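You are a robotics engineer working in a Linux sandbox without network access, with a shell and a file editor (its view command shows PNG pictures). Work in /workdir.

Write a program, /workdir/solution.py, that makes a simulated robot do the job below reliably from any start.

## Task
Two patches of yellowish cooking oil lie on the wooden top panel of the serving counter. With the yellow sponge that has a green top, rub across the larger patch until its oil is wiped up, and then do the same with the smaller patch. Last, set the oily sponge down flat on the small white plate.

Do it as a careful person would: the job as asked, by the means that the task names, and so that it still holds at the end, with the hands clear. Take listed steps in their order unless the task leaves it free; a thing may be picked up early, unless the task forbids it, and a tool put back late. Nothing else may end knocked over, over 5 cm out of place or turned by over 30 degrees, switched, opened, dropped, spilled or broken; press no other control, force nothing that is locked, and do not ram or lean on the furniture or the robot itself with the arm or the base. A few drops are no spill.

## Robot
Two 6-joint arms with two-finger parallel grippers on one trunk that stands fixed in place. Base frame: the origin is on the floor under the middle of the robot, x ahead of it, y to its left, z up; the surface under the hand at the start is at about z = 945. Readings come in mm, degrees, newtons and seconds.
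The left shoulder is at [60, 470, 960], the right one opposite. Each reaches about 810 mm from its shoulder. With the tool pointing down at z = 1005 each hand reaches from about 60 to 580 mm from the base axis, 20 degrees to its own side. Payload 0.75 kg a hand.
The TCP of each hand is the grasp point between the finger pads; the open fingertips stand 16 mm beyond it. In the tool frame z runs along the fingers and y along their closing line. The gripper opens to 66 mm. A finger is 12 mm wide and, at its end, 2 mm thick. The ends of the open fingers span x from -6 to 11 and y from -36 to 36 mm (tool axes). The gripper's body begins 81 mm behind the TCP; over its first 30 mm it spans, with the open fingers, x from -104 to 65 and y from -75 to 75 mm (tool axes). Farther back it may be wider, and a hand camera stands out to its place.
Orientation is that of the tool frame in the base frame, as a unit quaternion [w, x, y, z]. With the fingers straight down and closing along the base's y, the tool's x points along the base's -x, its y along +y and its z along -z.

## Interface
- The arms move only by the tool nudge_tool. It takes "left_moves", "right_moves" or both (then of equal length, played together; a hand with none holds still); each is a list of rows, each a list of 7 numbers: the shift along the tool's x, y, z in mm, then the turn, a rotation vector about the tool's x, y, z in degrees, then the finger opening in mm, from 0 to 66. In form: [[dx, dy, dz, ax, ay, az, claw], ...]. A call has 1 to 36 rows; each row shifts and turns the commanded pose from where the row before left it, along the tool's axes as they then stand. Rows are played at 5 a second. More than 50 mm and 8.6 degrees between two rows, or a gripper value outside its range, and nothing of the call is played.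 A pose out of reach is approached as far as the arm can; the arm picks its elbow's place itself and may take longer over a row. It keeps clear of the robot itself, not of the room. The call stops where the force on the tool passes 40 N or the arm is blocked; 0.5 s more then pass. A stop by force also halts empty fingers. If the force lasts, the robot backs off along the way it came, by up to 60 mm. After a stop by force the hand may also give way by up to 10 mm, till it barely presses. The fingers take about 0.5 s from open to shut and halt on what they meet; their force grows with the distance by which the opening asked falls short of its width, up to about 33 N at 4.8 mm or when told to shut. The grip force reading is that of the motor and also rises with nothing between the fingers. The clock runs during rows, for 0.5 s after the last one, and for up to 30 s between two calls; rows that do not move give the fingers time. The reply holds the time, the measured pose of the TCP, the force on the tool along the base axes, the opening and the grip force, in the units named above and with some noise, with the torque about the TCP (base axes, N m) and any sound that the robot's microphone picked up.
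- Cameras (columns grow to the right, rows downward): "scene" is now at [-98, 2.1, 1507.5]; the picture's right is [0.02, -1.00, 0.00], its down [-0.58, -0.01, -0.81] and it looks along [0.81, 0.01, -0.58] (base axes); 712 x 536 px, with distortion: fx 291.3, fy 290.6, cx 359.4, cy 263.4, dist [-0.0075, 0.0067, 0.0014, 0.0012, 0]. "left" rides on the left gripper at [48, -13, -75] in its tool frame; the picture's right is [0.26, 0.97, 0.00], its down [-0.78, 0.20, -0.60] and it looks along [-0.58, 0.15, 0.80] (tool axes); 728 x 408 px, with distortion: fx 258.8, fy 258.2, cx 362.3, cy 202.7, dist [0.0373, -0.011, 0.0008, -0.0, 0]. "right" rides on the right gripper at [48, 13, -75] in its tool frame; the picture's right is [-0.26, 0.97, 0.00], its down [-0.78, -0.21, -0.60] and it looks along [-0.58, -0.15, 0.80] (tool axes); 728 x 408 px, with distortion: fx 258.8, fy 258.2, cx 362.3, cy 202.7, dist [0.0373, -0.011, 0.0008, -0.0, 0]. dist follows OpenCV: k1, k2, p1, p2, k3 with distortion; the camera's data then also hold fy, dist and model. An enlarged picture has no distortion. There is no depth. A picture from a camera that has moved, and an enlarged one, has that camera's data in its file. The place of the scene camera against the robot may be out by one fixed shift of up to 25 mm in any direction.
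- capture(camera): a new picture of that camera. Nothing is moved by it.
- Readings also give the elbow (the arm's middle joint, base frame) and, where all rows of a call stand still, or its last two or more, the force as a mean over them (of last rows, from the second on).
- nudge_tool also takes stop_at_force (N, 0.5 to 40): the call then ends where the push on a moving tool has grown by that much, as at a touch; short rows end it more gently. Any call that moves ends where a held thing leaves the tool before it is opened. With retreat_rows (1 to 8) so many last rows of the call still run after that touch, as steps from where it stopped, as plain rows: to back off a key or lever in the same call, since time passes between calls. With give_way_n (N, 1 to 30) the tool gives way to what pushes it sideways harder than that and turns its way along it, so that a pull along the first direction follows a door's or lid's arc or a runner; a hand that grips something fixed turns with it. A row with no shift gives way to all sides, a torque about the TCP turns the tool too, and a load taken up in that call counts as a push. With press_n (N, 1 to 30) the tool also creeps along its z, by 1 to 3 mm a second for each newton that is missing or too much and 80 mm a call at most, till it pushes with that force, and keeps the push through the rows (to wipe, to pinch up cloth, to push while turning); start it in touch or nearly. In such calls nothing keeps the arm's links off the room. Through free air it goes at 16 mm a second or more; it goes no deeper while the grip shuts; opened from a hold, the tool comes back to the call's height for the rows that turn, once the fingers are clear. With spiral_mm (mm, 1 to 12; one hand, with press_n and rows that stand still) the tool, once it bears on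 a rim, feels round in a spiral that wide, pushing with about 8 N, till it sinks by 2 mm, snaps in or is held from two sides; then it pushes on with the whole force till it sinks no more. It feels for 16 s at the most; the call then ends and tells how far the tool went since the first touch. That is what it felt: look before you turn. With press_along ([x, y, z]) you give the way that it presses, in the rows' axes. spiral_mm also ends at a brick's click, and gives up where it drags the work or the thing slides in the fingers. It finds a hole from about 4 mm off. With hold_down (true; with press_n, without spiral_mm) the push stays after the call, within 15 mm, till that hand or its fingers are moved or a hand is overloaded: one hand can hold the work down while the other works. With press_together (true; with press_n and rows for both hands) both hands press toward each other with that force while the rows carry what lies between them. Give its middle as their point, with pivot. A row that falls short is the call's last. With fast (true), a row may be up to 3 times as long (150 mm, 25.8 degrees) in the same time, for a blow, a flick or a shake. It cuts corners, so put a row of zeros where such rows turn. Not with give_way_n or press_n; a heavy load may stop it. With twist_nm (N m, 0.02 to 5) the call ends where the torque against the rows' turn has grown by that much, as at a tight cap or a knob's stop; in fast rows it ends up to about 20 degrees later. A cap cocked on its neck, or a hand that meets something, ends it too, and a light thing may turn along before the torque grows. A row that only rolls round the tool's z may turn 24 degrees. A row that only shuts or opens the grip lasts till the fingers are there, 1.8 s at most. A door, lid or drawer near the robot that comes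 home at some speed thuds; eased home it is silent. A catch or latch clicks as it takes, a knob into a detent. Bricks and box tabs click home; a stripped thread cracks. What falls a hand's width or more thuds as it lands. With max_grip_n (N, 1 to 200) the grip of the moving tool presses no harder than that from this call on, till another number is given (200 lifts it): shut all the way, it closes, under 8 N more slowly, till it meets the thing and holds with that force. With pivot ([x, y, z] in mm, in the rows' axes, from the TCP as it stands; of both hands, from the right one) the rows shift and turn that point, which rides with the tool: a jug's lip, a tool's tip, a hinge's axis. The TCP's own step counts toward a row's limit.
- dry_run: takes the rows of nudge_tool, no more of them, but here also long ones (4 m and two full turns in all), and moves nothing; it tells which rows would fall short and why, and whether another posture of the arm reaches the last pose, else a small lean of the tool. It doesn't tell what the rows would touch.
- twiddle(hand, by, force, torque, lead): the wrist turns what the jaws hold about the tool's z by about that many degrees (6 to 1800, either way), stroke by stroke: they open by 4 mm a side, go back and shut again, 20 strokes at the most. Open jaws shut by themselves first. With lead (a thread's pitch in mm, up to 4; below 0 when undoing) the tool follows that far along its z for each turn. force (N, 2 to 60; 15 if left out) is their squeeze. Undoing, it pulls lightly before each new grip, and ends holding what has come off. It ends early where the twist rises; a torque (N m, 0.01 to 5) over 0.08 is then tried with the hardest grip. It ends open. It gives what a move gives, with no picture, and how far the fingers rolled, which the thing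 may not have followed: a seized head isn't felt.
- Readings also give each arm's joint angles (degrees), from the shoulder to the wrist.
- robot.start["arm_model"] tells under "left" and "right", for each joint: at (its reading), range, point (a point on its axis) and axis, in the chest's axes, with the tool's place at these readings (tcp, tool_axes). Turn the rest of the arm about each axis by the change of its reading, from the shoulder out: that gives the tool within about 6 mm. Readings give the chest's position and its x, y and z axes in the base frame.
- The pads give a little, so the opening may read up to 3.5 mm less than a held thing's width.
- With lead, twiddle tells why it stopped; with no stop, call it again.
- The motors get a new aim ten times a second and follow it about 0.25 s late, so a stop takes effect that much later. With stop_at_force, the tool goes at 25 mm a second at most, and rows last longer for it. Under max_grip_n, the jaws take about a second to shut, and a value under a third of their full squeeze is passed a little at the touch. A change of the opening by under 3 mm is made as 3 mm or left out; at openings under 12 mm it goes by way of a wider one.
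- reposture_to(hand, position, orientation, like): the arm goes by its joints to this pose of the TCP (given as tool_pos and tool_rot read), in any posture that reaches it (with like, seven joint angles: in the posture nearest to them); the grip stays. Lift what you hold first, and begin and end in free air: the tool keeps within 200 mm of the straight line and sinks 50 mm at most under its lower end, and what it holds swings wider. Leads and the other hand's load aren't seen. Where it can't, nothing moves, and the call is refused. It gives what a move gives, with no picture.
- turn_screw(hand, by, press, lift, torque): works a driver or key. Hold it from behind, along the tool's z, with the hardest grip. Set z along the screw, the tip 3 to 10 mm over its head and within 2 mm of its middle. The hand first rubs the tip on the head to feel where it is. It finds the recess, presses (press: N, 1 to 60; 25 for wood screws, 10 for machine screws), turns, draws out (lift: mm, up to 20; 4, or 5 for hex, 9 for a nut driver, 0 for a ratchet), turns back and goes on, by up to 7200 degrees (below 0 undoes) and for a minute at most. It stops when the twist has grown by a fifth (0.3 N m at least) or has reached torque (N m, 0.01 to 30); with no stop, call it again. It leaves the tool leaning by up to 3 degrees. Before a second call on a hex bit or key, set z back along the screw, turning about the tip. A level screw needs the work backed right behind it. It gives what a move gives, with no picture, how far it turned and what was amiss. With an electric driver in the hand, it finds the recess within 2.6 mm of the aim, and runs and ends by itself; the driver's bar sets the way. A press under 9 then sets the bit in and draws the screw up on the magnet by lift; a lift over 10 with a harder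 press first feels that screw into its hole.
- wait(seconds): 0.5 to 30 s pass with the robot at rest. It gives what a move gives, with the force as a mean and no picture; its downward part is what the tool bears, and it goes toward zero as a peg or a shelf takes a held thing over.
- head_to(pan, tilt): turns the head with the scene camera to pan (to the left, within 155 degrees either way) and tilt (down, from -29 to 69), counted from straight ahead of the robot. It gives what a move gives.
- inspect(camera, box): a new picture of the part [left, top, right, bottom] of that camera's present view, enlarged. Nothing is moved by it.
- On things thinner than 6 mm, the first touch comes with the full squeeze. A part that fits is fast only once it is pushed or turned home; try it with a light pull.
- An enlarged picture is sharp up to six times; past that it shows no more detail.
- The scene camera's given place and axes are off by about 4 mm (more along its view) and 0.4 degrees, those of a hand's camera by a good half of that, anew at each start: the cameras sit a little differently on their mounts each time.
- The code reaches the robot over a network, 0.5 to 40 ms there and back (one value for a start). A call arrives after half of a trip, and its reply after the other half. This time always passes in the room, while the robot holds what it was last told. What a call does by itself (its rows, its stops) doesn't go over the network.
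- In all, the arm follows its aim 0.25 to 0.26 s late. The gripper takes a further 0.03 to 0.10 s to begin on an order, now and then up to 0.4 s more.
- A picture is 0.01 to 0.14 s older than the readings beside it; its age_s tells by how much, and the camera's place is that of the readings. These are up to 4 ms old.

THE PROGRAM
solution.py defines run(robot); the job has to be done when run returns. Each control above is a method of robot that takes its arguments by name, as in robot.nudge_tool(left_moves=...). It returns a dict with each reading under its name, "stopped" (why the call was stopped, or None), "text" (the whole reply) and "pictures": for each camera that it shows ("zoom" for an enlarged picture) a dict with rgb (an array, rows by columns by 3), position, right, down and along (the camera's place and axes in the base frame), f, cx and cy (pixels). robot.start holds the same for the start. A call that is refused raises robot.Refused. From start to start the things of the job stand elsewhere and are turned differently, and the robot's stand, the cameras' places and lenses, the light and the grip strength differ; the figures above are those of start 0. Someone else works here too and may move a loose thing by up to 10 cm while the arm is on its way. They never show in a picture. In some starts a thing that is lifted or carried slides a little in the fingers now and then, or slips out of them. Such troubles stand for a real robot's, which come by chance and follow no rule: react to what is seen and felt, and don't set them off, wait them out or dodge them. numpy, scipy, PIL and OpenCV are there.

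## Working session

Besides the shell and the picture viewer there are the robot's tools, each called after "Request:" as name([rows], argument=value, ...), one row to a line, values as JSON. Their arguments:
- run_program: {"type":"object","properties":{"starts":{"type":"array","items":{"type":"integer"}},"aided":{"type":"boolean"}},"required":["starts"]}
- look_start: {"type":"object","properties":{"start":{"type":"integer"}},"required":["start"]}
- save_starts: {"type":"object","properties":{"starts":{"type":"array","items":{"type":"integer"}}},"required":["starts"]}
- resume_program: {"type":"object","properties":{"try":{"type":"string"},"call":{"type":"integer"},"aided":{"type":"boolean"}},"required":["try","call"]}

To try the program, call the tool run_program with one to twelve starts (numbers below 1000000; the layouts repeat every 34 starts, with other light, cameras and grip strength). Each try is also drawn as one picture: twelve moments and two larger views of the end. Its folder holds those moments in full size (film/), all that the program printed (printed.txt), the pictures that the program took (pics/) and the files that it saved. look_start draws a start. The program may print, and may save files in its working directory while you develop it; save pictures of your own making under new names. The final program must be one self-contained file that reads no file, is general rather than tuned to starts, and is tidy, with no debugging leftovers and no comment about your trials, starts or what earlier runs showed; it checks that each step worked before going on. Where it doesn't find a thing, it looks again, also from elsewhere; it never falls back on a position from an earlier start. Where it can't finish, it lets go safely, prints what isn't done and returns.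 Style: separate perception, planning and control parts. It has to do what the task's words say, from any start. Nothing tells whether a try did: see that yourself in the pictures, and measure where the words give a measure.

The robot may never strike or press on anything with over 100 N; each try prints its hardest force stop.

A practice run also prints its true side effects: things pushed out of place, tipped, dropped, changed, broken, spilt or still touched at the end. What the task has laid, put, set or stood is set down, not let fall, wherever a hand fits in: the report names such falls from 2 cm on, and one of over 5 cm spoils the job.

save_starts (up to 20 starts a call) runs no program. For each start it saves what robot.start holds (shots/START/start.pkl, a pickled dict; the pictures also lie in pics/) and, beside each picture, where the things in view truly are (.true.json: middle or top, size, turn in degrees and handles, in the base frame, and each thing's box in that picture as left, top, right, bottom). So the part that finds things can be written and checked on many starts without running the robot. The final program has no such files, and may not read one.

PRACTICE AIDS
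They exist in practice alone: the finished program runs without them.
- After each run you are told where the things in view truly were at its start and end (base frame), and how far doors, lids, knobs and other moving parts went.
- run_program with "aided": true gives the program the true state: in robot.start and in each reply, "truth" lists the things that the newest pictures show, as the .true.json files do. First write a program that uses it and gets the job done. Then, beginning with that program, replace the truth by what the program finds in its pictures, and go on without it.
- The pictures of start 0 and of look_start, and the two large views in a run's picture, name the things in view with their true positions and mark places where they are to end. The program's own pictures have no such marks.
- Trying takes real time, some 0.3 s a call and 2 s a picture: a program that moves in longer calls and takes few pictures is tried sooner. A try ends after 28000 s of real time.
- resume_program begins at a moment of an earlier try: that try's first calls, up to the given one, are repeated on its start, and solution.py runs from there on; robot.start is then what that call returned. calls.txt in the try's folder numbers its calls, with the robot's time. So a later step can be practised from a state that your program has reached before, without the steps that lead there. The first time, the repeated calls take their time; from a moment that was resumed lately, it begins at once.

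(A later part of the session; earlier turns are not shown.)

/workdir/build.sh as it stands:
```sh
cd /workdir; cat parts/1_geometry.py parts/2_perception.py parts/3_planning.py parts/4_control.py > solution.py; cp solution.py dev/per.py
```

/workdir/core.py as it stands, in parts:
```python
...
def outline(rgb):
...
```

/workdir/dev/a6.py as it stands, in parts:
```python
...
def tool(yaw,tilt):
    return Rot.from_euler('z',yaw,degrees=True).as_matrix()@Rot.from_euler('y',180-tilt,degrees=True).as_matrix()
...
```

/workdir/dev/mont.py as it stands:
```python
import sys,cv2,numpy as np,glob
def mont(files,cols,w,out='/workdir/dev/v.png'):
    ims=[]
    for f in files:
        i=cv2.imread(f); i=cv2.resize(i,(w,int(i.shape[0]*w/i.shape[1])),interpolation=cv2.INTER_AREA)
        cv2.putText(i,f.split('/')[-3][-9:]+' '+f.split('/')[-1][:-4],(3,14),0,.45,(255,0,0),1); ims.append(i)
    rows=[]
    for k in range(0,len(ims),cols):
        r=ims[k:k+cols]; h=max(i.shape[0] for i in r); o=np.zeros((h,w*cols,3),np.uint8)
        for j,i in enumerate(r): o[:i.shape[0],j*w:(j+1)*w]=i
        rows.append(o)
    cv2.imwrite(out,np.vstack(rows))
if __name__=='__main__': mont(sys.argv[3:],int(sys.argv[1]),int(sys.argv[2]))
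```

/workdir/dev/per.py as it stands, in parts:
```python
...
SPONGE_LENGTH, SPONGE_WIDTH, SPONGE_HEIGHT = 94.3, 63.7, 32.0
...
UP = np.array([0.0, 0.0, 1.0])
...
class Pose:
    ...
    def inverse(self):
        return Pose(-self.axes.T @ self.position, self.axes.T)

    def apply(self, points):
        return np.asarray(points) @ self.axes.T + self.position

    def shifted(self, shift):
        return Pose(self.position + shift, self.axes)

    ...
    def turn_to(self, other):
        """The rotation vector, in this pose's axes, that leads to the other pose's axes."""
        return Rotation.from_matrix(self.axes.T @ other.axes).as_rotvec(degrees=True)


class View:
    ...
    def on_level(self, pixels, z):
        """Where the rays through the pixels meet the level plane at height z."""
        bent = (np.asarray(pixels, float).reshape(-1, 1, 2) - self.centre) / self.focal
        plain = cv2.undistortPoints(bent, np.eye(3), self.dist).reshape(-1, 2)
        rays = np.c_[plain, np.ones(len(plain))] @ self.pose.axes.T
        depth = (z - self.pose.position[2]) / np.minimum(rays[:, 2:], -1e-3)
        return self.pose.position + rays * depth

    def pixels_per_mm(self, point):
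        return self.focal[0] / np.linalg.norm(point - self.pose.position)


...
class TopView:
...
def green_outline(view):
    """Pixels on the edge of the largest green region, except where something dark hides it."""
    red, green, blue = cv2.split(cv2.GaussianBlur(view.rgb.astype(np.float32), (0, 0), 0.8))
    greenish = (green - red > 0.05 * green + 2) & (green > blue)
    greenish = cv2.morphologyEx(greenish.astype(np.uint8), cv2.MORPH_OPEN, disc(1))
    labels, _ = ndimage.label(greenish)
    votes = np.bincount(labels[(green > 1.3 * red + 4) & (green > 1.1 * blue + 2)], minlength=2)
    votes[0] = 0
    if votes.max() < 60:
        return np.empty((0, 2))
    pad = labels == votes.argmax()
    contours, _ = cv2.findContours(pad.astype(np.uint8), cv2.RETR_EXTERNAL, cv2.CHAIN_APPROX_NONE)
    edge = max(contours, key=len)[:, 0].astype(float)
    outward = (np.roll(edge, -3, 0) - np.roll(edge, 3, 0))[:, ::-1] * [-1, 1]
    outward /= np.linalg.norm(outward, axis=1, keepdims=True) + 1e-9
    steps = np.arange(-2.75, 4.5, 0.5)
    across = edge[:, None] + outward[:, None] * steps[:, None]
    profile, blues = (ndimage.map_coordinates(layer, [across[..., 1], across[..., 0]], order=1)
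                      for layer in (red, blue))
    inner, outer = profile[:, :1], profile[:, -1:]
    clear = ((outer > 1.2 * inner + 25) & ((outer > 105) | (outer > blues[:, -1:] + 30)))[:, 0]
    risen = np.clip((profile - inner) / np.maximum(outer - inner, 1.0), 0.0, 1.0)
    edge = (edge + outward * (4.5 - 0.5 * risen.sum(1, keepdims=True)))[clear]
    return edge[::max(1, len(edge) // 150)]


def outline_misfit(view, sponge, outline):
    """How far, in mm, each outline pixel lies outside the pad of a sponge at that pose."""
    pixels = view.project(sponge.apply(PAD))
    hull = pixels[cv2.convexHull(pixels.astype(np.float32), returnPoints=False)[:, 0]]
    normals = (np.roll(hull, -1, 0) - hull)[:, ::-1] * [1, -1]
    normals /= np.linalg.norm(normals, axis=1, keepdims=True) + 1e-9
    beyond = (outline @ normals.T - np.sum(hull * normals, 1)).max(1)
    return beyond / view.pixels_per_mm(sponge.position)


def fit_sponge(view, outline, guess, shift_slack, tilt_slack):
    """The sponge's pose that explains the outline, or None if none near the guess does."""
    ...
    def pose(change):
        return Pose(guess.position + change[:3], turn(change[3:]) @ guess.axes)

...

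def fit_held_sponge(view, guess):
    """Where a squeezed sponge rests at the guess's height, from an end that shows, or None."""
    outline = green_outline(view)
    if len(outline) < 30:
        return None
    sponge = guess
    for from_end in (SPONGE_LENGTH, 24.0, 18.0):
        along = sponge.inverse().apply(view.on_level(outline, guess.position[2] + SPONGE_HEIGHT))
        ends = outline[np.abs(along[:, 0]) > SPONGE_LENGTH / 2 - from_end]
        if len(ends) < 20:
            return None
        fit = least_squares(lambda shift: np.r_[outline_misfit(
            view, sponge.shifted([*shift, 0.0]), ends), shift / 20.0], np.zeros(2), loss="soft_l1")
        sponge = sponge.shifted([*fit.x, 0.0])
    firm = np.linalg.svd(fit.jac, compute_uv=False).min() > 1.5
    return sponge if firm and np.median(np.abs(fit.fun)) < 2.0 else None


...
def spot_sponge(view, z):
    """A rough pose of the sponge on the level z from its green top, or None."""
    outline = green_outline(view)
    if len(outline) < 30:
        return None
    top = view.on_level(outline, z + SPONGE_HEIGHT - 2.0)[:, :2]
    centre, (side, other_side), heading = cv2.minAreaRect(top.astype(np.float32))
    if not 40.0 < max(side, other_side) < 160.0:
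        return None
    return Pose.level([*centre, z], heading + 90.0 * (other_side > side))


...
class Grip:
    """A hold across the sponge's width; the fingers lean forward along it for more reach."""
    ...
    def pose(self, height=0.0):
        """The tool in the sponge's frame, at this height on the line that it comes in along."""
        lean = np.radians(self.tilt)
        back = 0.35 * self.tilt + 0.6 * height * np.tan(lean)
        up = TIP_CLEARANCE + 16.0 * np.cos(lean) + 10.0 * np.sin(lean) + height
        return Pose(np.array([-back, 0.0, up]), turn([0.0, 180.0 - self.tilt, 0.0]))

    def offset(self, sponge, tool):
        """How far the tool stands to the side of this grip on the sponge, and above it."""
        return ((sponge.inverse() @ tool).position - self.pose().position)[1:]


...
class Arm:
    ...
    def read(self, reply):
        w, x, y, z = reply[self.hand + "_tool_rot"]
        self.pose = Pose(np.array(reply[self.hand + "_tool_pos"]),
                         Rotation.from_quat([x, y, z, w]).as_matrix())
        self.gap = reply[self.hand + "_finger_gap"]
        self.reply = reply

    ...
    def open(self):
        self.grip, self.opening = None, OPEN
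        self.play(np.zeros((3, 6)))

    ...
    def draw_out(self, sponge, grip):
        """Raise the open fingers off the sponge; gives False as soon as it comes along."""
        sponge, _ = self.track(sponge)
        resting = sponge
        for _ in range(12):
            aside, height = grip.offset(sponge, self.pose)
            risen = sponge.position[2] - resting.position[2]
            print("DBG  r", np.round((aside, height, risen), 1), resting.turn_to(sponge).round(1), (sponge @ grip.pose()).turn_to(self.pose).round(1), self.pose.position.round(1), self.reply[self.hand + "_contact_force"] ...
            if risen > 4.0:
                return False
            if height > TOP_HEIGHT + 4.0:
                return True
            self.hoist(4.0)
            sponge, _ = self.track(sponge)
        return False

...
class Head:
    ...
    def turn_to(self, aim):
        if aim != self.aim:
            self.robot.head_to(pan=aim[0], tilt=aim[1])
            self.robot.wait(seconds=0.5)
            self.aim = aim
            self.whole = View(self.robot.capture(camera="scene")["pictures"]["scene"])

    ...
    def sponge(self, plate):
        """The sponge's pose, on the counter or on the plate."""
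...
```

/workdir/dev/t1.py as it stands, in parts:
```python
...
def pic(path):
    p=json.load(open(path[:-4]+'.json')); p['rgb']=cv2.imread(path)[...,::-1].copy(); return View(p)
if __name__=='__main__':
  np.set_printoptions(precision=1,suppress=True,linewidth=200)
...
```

View /workdir/dev/v.png

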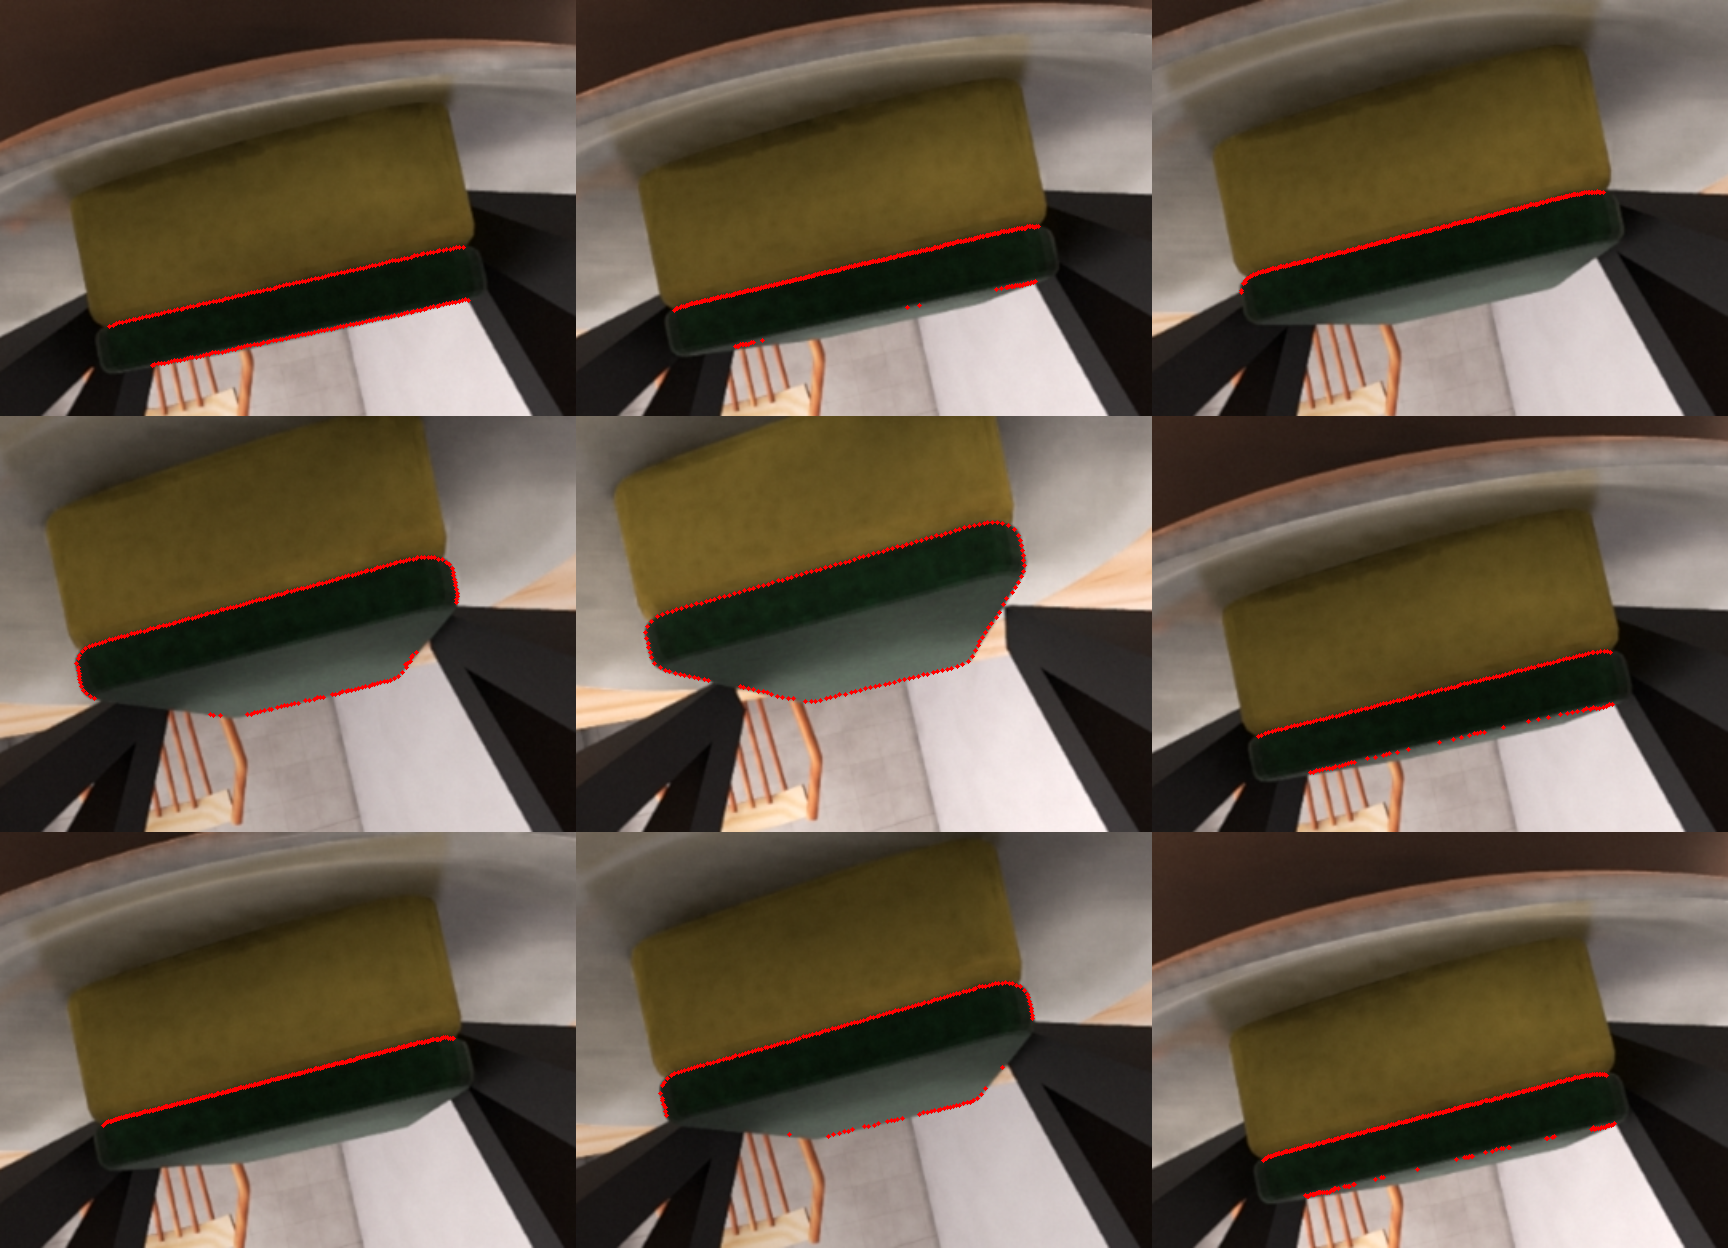

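```bash
cd /workdir; cp -r parts dev/parts_v18; python3 - <<'E'
import re
p='parts/2_perception.py'; s=open(p).read()
s=s.replace('''    """Pixels on the edge of the largest green region, except where something dark hides it."""
''','''    """The edge of the largest green region, except where something dark hides it.

    Each row holds a pixel and the outward direction there.
    """
''')
s=s.replace("        return np.empty((0, 2))\n","        return np.empty((0, 4))\n")
s=s.replace('''    edge = (edge + outward * (4.5 - 0.5 * risen.sum(1, keepdims=True)))[clear]
    return edge[::max(1, len(edge) // 150)]
''','''    outline = np.c_[edge + outward * (4.5 - 0.5 * risen.sum(1, keepdims=True)), outward][clear]
    return outline[::max(1, len(outline) // 150)]
''')
s=s.replace('''    beyond = (outline @ normals.T - np.sum(hull * normals, 1)).max(1)
    return beyond / view.pixels_per_mm(sponge.position)
''','''    beyond = outline[:, :2] @ normals.T - np.sum(hull * normals, 1)
    facing = outline[:, 2:] @ normals.T >= 0.0
    return np.where(facing, beyond, -np.inf).max(1) / view.pixels_per_mm(sponge.position)
''')
s=s.replace('''        along = sponge.inverse().apply(view.on_level(outline, guess.position[2] + SPONGE_HEIGHT))
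        ends = outline[np.abs(along[:, 0]) > SPONGE_LENGTH / 2 - from_end]
''','''        ends = outline[np.abs(sponge.inverse().apply(top)[:, 0]) > SPONGE_LENGTH / 2 - from_end]
''')
s=s.replace('''    sponge = guess
    for from_end''','''    sponge, top = guess, view.on_level(outline[:, :2], guess.position[2] + SPONGE_HEIGHT)
    for from_end''')
s=s.replace("top = view.on_level(outline, z + SPONGE_HEIGHT - 2.0)[:, :2]","top = view.on_level(outline[:, :2], z + SPONGE_HEIGHT - 2.0)[:, :2]")
open(p,'w').write(s)

p='parts/4_control.py'; s=open(p).read()
s=s.replace('''            risen = sponge.position[2] - resting.position[2]
''','''            risen = sponge.apply(near_end)[2] - resting.apply(near_end)[2]
''')
s=s.replace('''        resting = sponge
        for _ in range(12):''','''        resting, near_end = sponge, [-SPONGE_LENGTH / 2, 0.0, SPONGE_HEIGHT]
        for _ in range(12):''')
open(p,'w').write(s)
E
sh build.sh; cd dev; cat > t21.py <<'E'
# replay the release sequences of a run offline: pictures in call order, using the given camera pose
import sys,glob,re,json,numpy as np
from t1 import pic
import per
from per import *
np.set_printoptions(precision=1,suppress=True,linewidth=200)
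def replay(files,tilt):
    hand=files[0].split('_')[-1][:-4]
    mount=Pose(np.array([48.,13 if hand=='right' else -13,-75]),np.array([[-.26,.97,0],[-.78,-.21,-.6],[-.58,-.15,.8]] if hand=='right' else [[.26,.97,0],[-.78,.2,-.6],[-.58,.15,.8]]).T)
    u,_,w=np.linalg.svd(mount.axes); mount.axes=u@w
    g=Grip(hand,tilt); sp=None
    for f in files:
        v=pic(f); tool=v.pose@mount.inverse()
        if sp is None: sp=tool@g.pose(2.).inverse(); rest=None
        o=green_outline(v); s=fit_sponge(v,o,sp,3.,1.5)
        if s is not None: sp=s
        rest=rest or sp
        ne=[-47,0,32]
        print(f[-14:],s is not None,g.offset(sp,tool),'risen near %.1f centre %.1f'%((sp.apply(ne)-rest.apply(ne))[2],(sp.position-rest.position)[2]),rest.turn_to(sp))
P='../runs/018_start23/pics/%d_right.png'
for seq in ([239,247,250,252,254],[266,274,277],[293,298,301,303],[318,324,327,329,331],[344,347,354,356]):
    replay([P%k for k in seq],51.); print()
E
python3 t21.py
```

```text
/239_right.png True [-4.  -2.1] risen near 0.0 centre 0.0 [0. 0. 0.]
/247_right.png True [-3.5  1.8] risen near 1.5 centre -0.4 [-0.1  2.3 -0.1]
/250_right.png True [-13.8   1.1] risen near 8.4 centre 6.4 [-0.3  2.5  0.1]
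/252_right.png False [-14.4   8.8] risen near 8.4 centre 6.4 [-0.3  2.5  0.1]
/254_right.png True [-0.3 20.7] risen near -0.8 centre -0.1 [-0.1 -0.9  1.4]

/266_right.png True [-4.4  0.1] risen near 0.0 centre 0.0 [0. 0. 0.]
/274_right.png True [-5.8  3.9] risen near 3.3 centre 3.1 [-0.1  0.4 -0. ]
/277_right.png True [-0.8 13.9] risen near -1.9 centre 0.2 [ 0.1 -2.8  1.6]

/293_right.png True [-4.3 -1.1] risen near 0.0 centre 0.0 [0. 0. 0.]
/298_right.png True [-5.3  2. ] risen near 0.7 centre -0.4 [-0.1  1.5 -0.6]
/301_right.png True [-6.4  5.1] risen near 2.3 centre 1.1 [-0.2  1.7 -0.5]
/303_right.png True [-1.2 12.4] risen near -1.7 centre 1.0 [ 0.2 -3.5  1.6]

/318_right.png True [-5.1 -3.5] risen near 0.0 centre 0.0 [0. 0. 0.]
/324_right.png True [-6.3  0.5] risen near 0.7 centre -0.7 [-0.   1.9  0.3]
/327_right.png True [-7.  4.] risen near 2.3 centre 0.7 [-0.2  2.   0.4]
/329_right.png True [-20.   -4.9] risen near 17.1 centre 15.7 [-2.6  1.8  2. ]
/331_right.png False [-21.1   1.6] risen near 17.1 centre 15.7 [-2.6  1.8  2. ]

/344_right.png True [-9.6 -4.4] risen near 0.0 centre 0.0 [0. 0. 0.]
/347_right.png True [-11.7  -0.8] risen near 0.4 centre -1.1 [-0.2  1.9 -1.2]
/354_right.png True [-14.2   1.9] risen near 3.8 centre 4.0 [-0.1 -0.3 -0. ]
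/356_right.png True [-1.2 12.2] risen near -1.3 centre 1.2 [ 0.  -3.3  1.5]
```

```bash
cd /workdir; python3 - <<'E'
p='parts/2_perception.py'; s=open(p).read()
s=s.replace('''def fit_held_sponge(view, guess):''','''def fit_rise(view, sponge):
    """How far above the given pose the sponge shows, or None. One edge of it is enough."""
    outline = green_outline(view)
    if len(outline) < 30:
        return None
    return least_squares(lambda rise: outline_misfit(view, sponge.shifted(rise * UP), outline),
                         [0.0], loss="soft_l1", f_scale=0.5).x[0]


def fit_held_sponge(view, guess):''')
open(p,'w').write(s)
E
sh build.sh; cd dev; ls ../runs/018_start16/pics | grep png | tail -22 | tr '\n' ' '; ls ../runs/018_start15/pics | grep png | tail -14 | tr '\n' ' ';  ls ../runs/018_start0/pics | grep png | tail -14 | tr '\n' ' '; cat > t22.py <<'E'
import sys,glob,re,json,numpy as np
from t1 import pic
from per import *
np.set_printoptions(precision=1,suppress=True,linewidth=200)
def replay(files,tilt,along=0.):
    hand=files[0].split('_')[-1][:-4]
    mount=Pose(np.array([48.,13 if hand=='right' else -13,-75]),np.array([[-.26,.97,0],[-.78,-.21,-.6],[-.58,-.15,.8]] if hand=='right' else [[.26,.97,0],[-.78,.2,-.6],[-.58,.15,.8]]).T)
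    u,_,w=np.linalg.svd(mount.axes); mount.axes=u@w
    g=Grip(hand,tilt); sp=None; out=[]
    for f in files:
        v=pic(f); tool=v.pose@mount.inverse()
        if sp is None:
            sp=tool@g.pose(2.).shifted([along,0,0]).inverse(); r0=fit_rise(v,sp); sp=sp.shifted(r0*UP); out.append('r0 %.1f'%r0)
        out.append('%.0f:%.1f'%(g.offset(sp,tool)[1],fit_rise(v,sp)))
    print(along,' '.join(out))
if __name__=='__main__':
  P='../runs/018_start23/pics/%d_right.png'
  for seq in ([239,247,250,252,254],[266,274,277],[293,298,301,303],[318,324,327,329,331],[344,347,354,356]):
    for a in (-6,0,6): replay([P%k for k in seq],51.,a)
    print()
E
python3 t22.py
```

```text
046_zoom.png 086_zoom.png 087_zoom.png 123_zoom.png 124_zoom.png 130_zoom.png 136_zoom.png 137_zoom.png 141_zoom.png 148_zoom.png 149_zoom.png 154_right.png 157_right.png 161_right.png 171_right.png 179_right.png 181_right.png 183_right.png 186_right.png 190_zoom.png 191_zoom.png 192_zoom.png 155_zoom.png 156_zoom.png 160_zoom.png 168_zoom.png 169_zoom.png 177_left.png 186_left.png 188_left.png 191_left.png 193_left.png 195_left.png 200_zoom.png 201_zoom.png 202_zoom.png 150_zoom.png 158_zoom.png 159_zoom.png 164_left.png 172_left.png 174_left.png 177_left.png 179_left.png 181_left.png 183_left.png 185_left.png 188_zoom.png 189_zoom.png 190_zoom.png -6 r0 2.1 -0:0.0 3:0.1 9:-0.3 17:-0.9 22:-1.2
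0 r0 3.0 -1:0.0 3:0.4 8:0.5 16:0.5 21:0.6
6 r0 3.9 -2:0.0 2:0.7 7:1.4 15:1.9 20:2.4

-6 r0 0.3 2:0.0 9:1.8 15:-0.9
0 r0 1.4 1:0.0 7:2.2 14:0.3
6 r0 2.4 -0:-0.0 6:2.6 13:1.5

-6 r0 1.4 1:-0.0 3:-0.1 8:-0.4 14:0.0
0 r0 2.4 -0:-0.0 2:0.1 7:0.3 13:1.2
6 r0 3.3 -1:-0.0 1:0.4 6:1.0 12:2.2

-6 r0 3.5 -1:0.0 2:-0.0 7:-0.4 11:-0.2 18:-0.3
0 r0 4.3 -2:0.0 1:0.2 6:0.3 10:0.9 17:1.2
6 r0 5.0 -3:-0.0 0:0.5 5:1.1 10:2.0 16:2.6

-6 r0 4.4 -2:0.0 1:-0.3 8:-0.0 14:0.4
0 r0 5.1 -3:0.0 -0:0.0 7:0.9 13:1.7
6 r0 5.8 -4:0.0 -1:0.3 7:1.8 13:3.0
```

```bash
cd /workdir/dev; python3 - <<'E'
from t22 import *
P='../runs/018_start16/pics/%d_right.png'
replay([P%k for k in (154,157,161)],48.); replay([P%k for k in (171,179,181,183,186)],48.)
P='../runs/018_start15/pics/%d_left.png'
replay([P%k for k in (177,186,188,191,193,195)],56.)
P='../runs/018_start0/pics/%d_left.png'
replay([P%k for k in (164,172,174,177,179,181,183,185)],44.)
E
grep -E "lean|DBG  r|stuck" ../runs/018_start16/printed.txt | cut -c1-200; cd ..; P=runs/018_start16/pics; python3 dev/mont.py 3 560 $P/154_right.png $P/157_right.png $P/161_right.png $P/171_right.png $P/179_right.png $P/181_right.png
```

```text
0.0 r0 0.1 2:-0.0 5:0.2 8:0.7
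0.0 r0 -2.1 4:-0.0 11:0.8 16:1.2 23:1.6 33:2.2
0.0 r0 6.1 -4:0.0 1:0.5 7:0.8 19:1.5 23:2.1 31:2.9
0.0 r0 7.2 -5:0.0 -2:0.2 7:0.2 10:0.3 14:0.2 18:0.1 23:0.5 31:-0.0
DBG lean 45.0 49.5
DBG  r [1.4 1.8 0. ] [0. 0. 0.] [-1.3 -0.4  1.4] [594.1  -8.  984.1] [-17.0, -14.6, -3.7]
DBG  r [-0.4  5.   1.1] [ 0.5 -2.4  1.5] [0.2 2.2 1.9] [594.   -8.2 987.7] [-24.1, -21.6, -5.8]
DBG  r [-1.1  4.3  5.7] [ 0.9 -7.1  1.9] [1.  6.5 1.8] [595.1  -7.6 989.9] [9.9, 9.7, 3.5]
DBG stuck
DBG  r [0.5 2.  0. ] [0. 0. 0.] [0.9 1.1 3. ] [594.2  -6.7 986.8] [-8.3, -5.0, -2.1]
DBG  r [-1.   9.8 -0.6] [-0.5 -0.5 -1.5] [-0.2  1.3  1.9] [594.1  -8.4 993.6] [20.3, 16.5, -0.7]
DBG  r [-1.2 14.4 -0.4] [-0.6 -0.5 -1.8] [-0.4  0.9  1.7] [594.   -8.4 998.4] [17.5, 13.8, -0.1]
DBG  r [-0.7 21.3 -0.1] [-0.7 -0.3 -1.9] [-0.7 -0.1  2. ] [ 593.4   -8.1 1005.7] [25.6, 22.2, 3.6]
DBG  r [-0.8 30.8  0.1] [-0.8 -0.3 -1.9] [-0.7 -0.6  2. ] [ 592.6   -9.5 1015.3] [17.6, 14.0, -0.1]
```

View /workdir/dev/v.png

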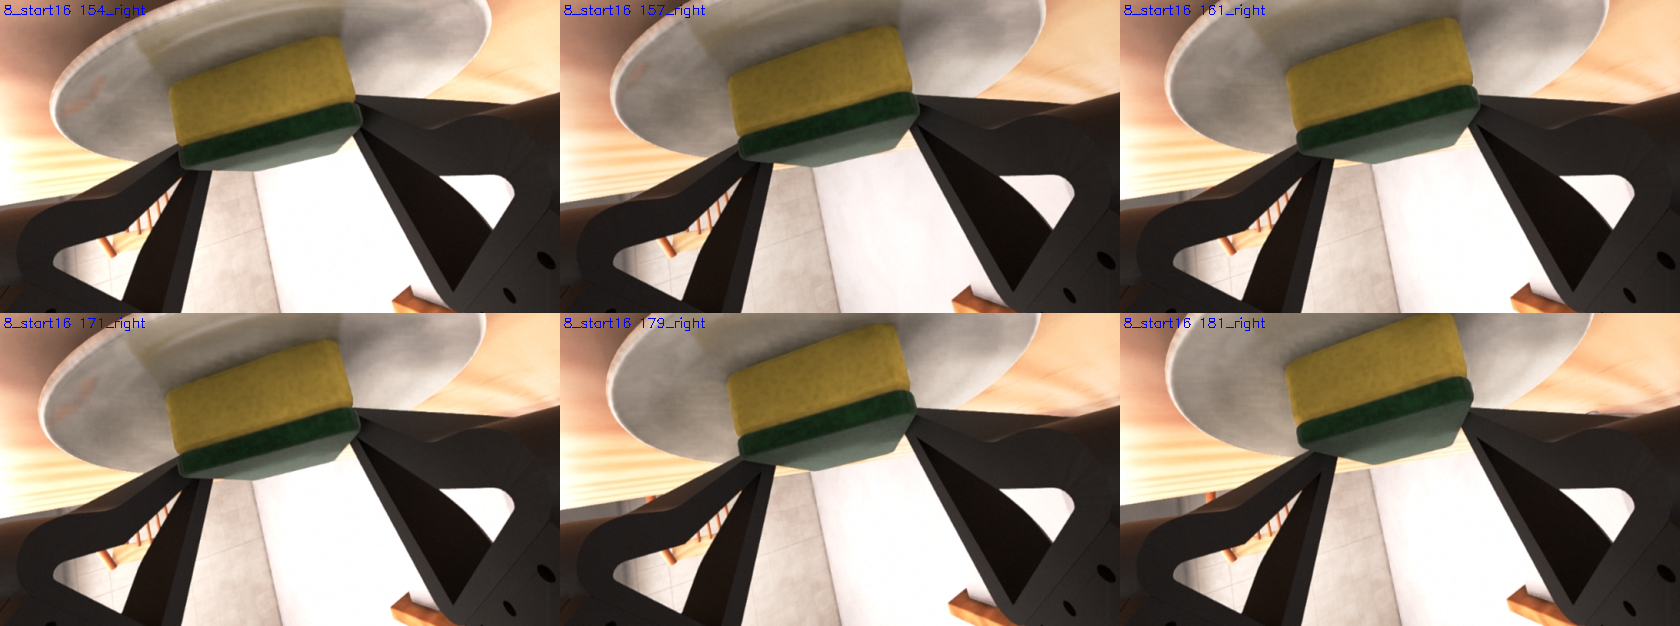

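```bash
cd /workdir; head -20 runs/017_start0/printed.txt | cut -c1-200; head -40 runs/017_start0/calls.txt | cut -c1-160; ls runs/017_start0/pics | grep png | head -24 | tr '\n' ' '; grep -l "has been moved\|did not stay\|slipped" runs/*/printed.txt
```

```text
DBG level 946.7340637694876 [(array([320.,  12., 947.]), np.float64(3164.0)), (array([ 328., -127.,  947.]), np.float64(1556.0))]
DBG plan Pick(grip=Grip(hand='left', tilt=38.0), heading=np.float64(6.730045641388074), for_relay=False) [353.8 201.2 946.7] 6.7 [542.2 -47.2 946.7]
DBG gauge [ 3.5 10.6 -6.6] [2.2 1.5 0.5] 2
DBG plan Pick(grip=Grip(hand='left', tilt=38.0), heading=np.float64(6.730045641388074), for_relay=False) [353.8 201.2 946.7] 6.7 [542.2 -47.2 946.7]
DBG  h 46.0 [-1.8 49.9] [ 0.6 -0.6 -0.3]
DBG  h 37.0 [-0.3 38.4] [ 0.4  0.2 -0.2]
DBG  h 30.0 [-0.4 29.2] [-0.1  0.1  0.2]
DBG  e [ 0.6 26.2] [ 0.  -0.1  0. ] 0.3
DBG  e [-0.3 23.5] [ 0.1 -0.1  0. ] 0.4
DBG  e [-0.7 20.7] [ 0.  -0.1  0. ] 0.4
DBG  e [-1.2 16.7] [-1.6 -0.  -0.4] 1.7
trying again: the sponge did not stay where it was
DBG plan Pick(grip=Grip(hand='left', tilt=38.0), heading=np.float64(6.306699864967868), for_relay=False) [333.5 203.2 946.7] 6.3 [542.5 -47.2 946.7]
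DBG gauge [ 3.8 10.7 -6.5] [2.2 1.4 0.5] 6
DBG plan Pick(grip=Grip(hand='left', tilt=38.0), heading=np.float64(6.306699864967868), for_relay=False) [333.5 203.2 946.7] 6.3 [542.5 -47.2 946.7]
DBG  h 46.0 [-2.4 46.7] [ 0.1 -0.8  0.4]
DBG  h 37.0 [-4.1 41.9] [ 0.7 -0.1 -0.5]
DBG  h 30.0 [ 1.7 29.5] [-0.   0.6  0. ]
DBG  e [ 1.3 26.5] [ 0.  -0.   0.1] 0.3
DBG  e [ 1.  25.5] [ 0.1 -0.1  0. ] 0.4
1 3.0 s nudge_tool
2 6.3 s nudge_tool
3 7.4 s head_to
4 8.4 s wait
5 8.4 s capture
6 8.5 s inspect
7 8.5 s inspect
8 8.6 s inspect
9 8.6 s inspect
10 8.7 s inspect
11 8.8 s inspect
12 8.9 s inspect
13 8.9 s inspect
14 8.9 s inspect
15 12.8 s nudge_tool
16 12.8 s capture
17 12.9 s inspect
18 15.3 s nudge_tool
19 15.3 s capture
20 16.5 s nudge_tool
21 16.5 s capture
22 17.6 s nudge_tool
23 17.6 s capture
24 18.6 s nudge_tool
25 18.6 s capture
26 19.5 s nudge_tool
27 19.5 s capture
28 20.5 s nudge_tool
29 20.5 s capture
30 21.4 s nudge_tool
31 21.4 s capture
32 22.8 s nudge_tool
33 24.3 s nudge_tool
34 24.3 s capture
35 26.4 s nudge_tool
36 29.1 s nudge_tool
37 29.1 s inspect
38 29.2 s inspect
39 29.2 s inspect
40 29.2 s inspect
000_left.png 000_right.png 000_scene.png 006_scene.png 007_zoom.png 008_zoom.png 009_zoom.png 010_zoom.png 011_zoom.png 012_zoom.png 013_zoom.png 014_zoom.png 015_zoom.png 017_left.png 018_zoom.png 021_left.png 023_left.png 025_left.png 027_left.png 029_left.png 032_left.png 034_left.png 037_left.png 041_zoom.png runs/007_start2/printed.txt
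runs/017_start0/printed.txt
runs/017_start16/printed.txt
```

```bash
cd /workdir; for r in 007_start2 017_start16; do echo == $r; grep -n -B8 -A4 "has been moved\|did not stay\|slipped" runs/$r/printed.txt | cut -c1-210; done; P=runs/017_start0/pics; python3 dev/mont.py 3 560 $P/029_left.png $P/032_left.png $P/034_left.png $P/037_left.png $P/018_zoom.png $P/043_zoom.png
```

```text
== 007_start2
1-DBG level 936.2384134291509 [(array([382., -32., 936.]), np.float64(3140.0)), (array([ 392., -170.,  936.]), np.float64(1544.0))]
2-DBG plan (Grip(hand='left', tilt=45.0), np.float64(-78.89827656412285)) [396.  143.3 945.9] 101.1 [574.9  72.3 936.2]
3-DBG gauge [-4.9  1.5  4.8] [-3.1  0.4  0.4] 2
4-DBG plan (Grip(hand='left', tilt=45.0), np.float64(-78.89827656412285)) [396.  143.3 945.9] 101.1 [574.9  72.3 936.2]
5-DBG  h 46.0 [ 1.8 -1.8  2. ] [ 1.7 -0.6 -1. ] [ 0.   0.1 -0. ]
6-DBG  h 37.0 [ 2.7 -0.2  3.7] [ 0.6 -0.2 -0.3] [-0.3 -0.2  0.3]
7-DBG  h 30.0 [-0.7 -0.1  0.2] [ 0.6  0.4 -0.5] [-0.3 -0.2  0.3]
8-DBG  h 15.0 [-2.3 -1.1  1.1] [ 0.8 -1.3 -1.2] [-1.4  1.2  0.8]
9:trying again: the sponge did not stay where it was
10-DBG plan (Grip(hand='left', tilt=45.0), np.float64(-89.39473042180816)) [384.9 138.4 943. ] 90.6 [574.3  71.7 936.2]
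11-DBG gauge [-6.   1.5  9. ] [-3.  -0.1  0.2] 3
12-DBG plan (Grip(hand='left', tilt=45.0), np.float64(-89.39473042180816)) [384.9 138.4 943. ] 90.6 [574.3  71.7 936.2]
13-DBG  h 46.0 [-0.6 -2.3  1.4] [ 0.9 -0.4 -1.1] [0.2 0.  0.6]
== 017_start16
80-DBG 149.8 lifted [ 579.2  -18.7 1012.8] F [7.3, 9.0, -4.5] gap 34.4 [([597.0, -7.0, 993.0], 1011.0)]
81-DBG high carry
82-DBG check [-0.9  1.4  0. ]
83-DBG 164.2 touch -3.7 off [ 3.9  2.9 -3.7] [592.6   1.2 980.5] F [8.8, 7.3, 11.5] gap 34.4 [([610.0, 13.0, 967.0], 984.0)]
84-DBG check [-0.3  0.3  0. ]
85-DBG held [ 1.4 10.2  0. ] [0. 0. 6.]
86-DBG high carry
87-DBG check [-12.   -3.6   0. ]
88:trying again: the plate has been moved
89-DBG high carry
90-DBG check [ 0.8 -0.2  0. ]
91-DBG 181.4 touch -1.4 off [ 1.7  3.4 -1.4] [577.6  -9.8 982.9] F [5.6, 4.1, 7.9] gap 34.4 [([595.0, 2.0, 968.0], 984.0)]
92-DBG check [ 0.7 -1.4  0. ]
```

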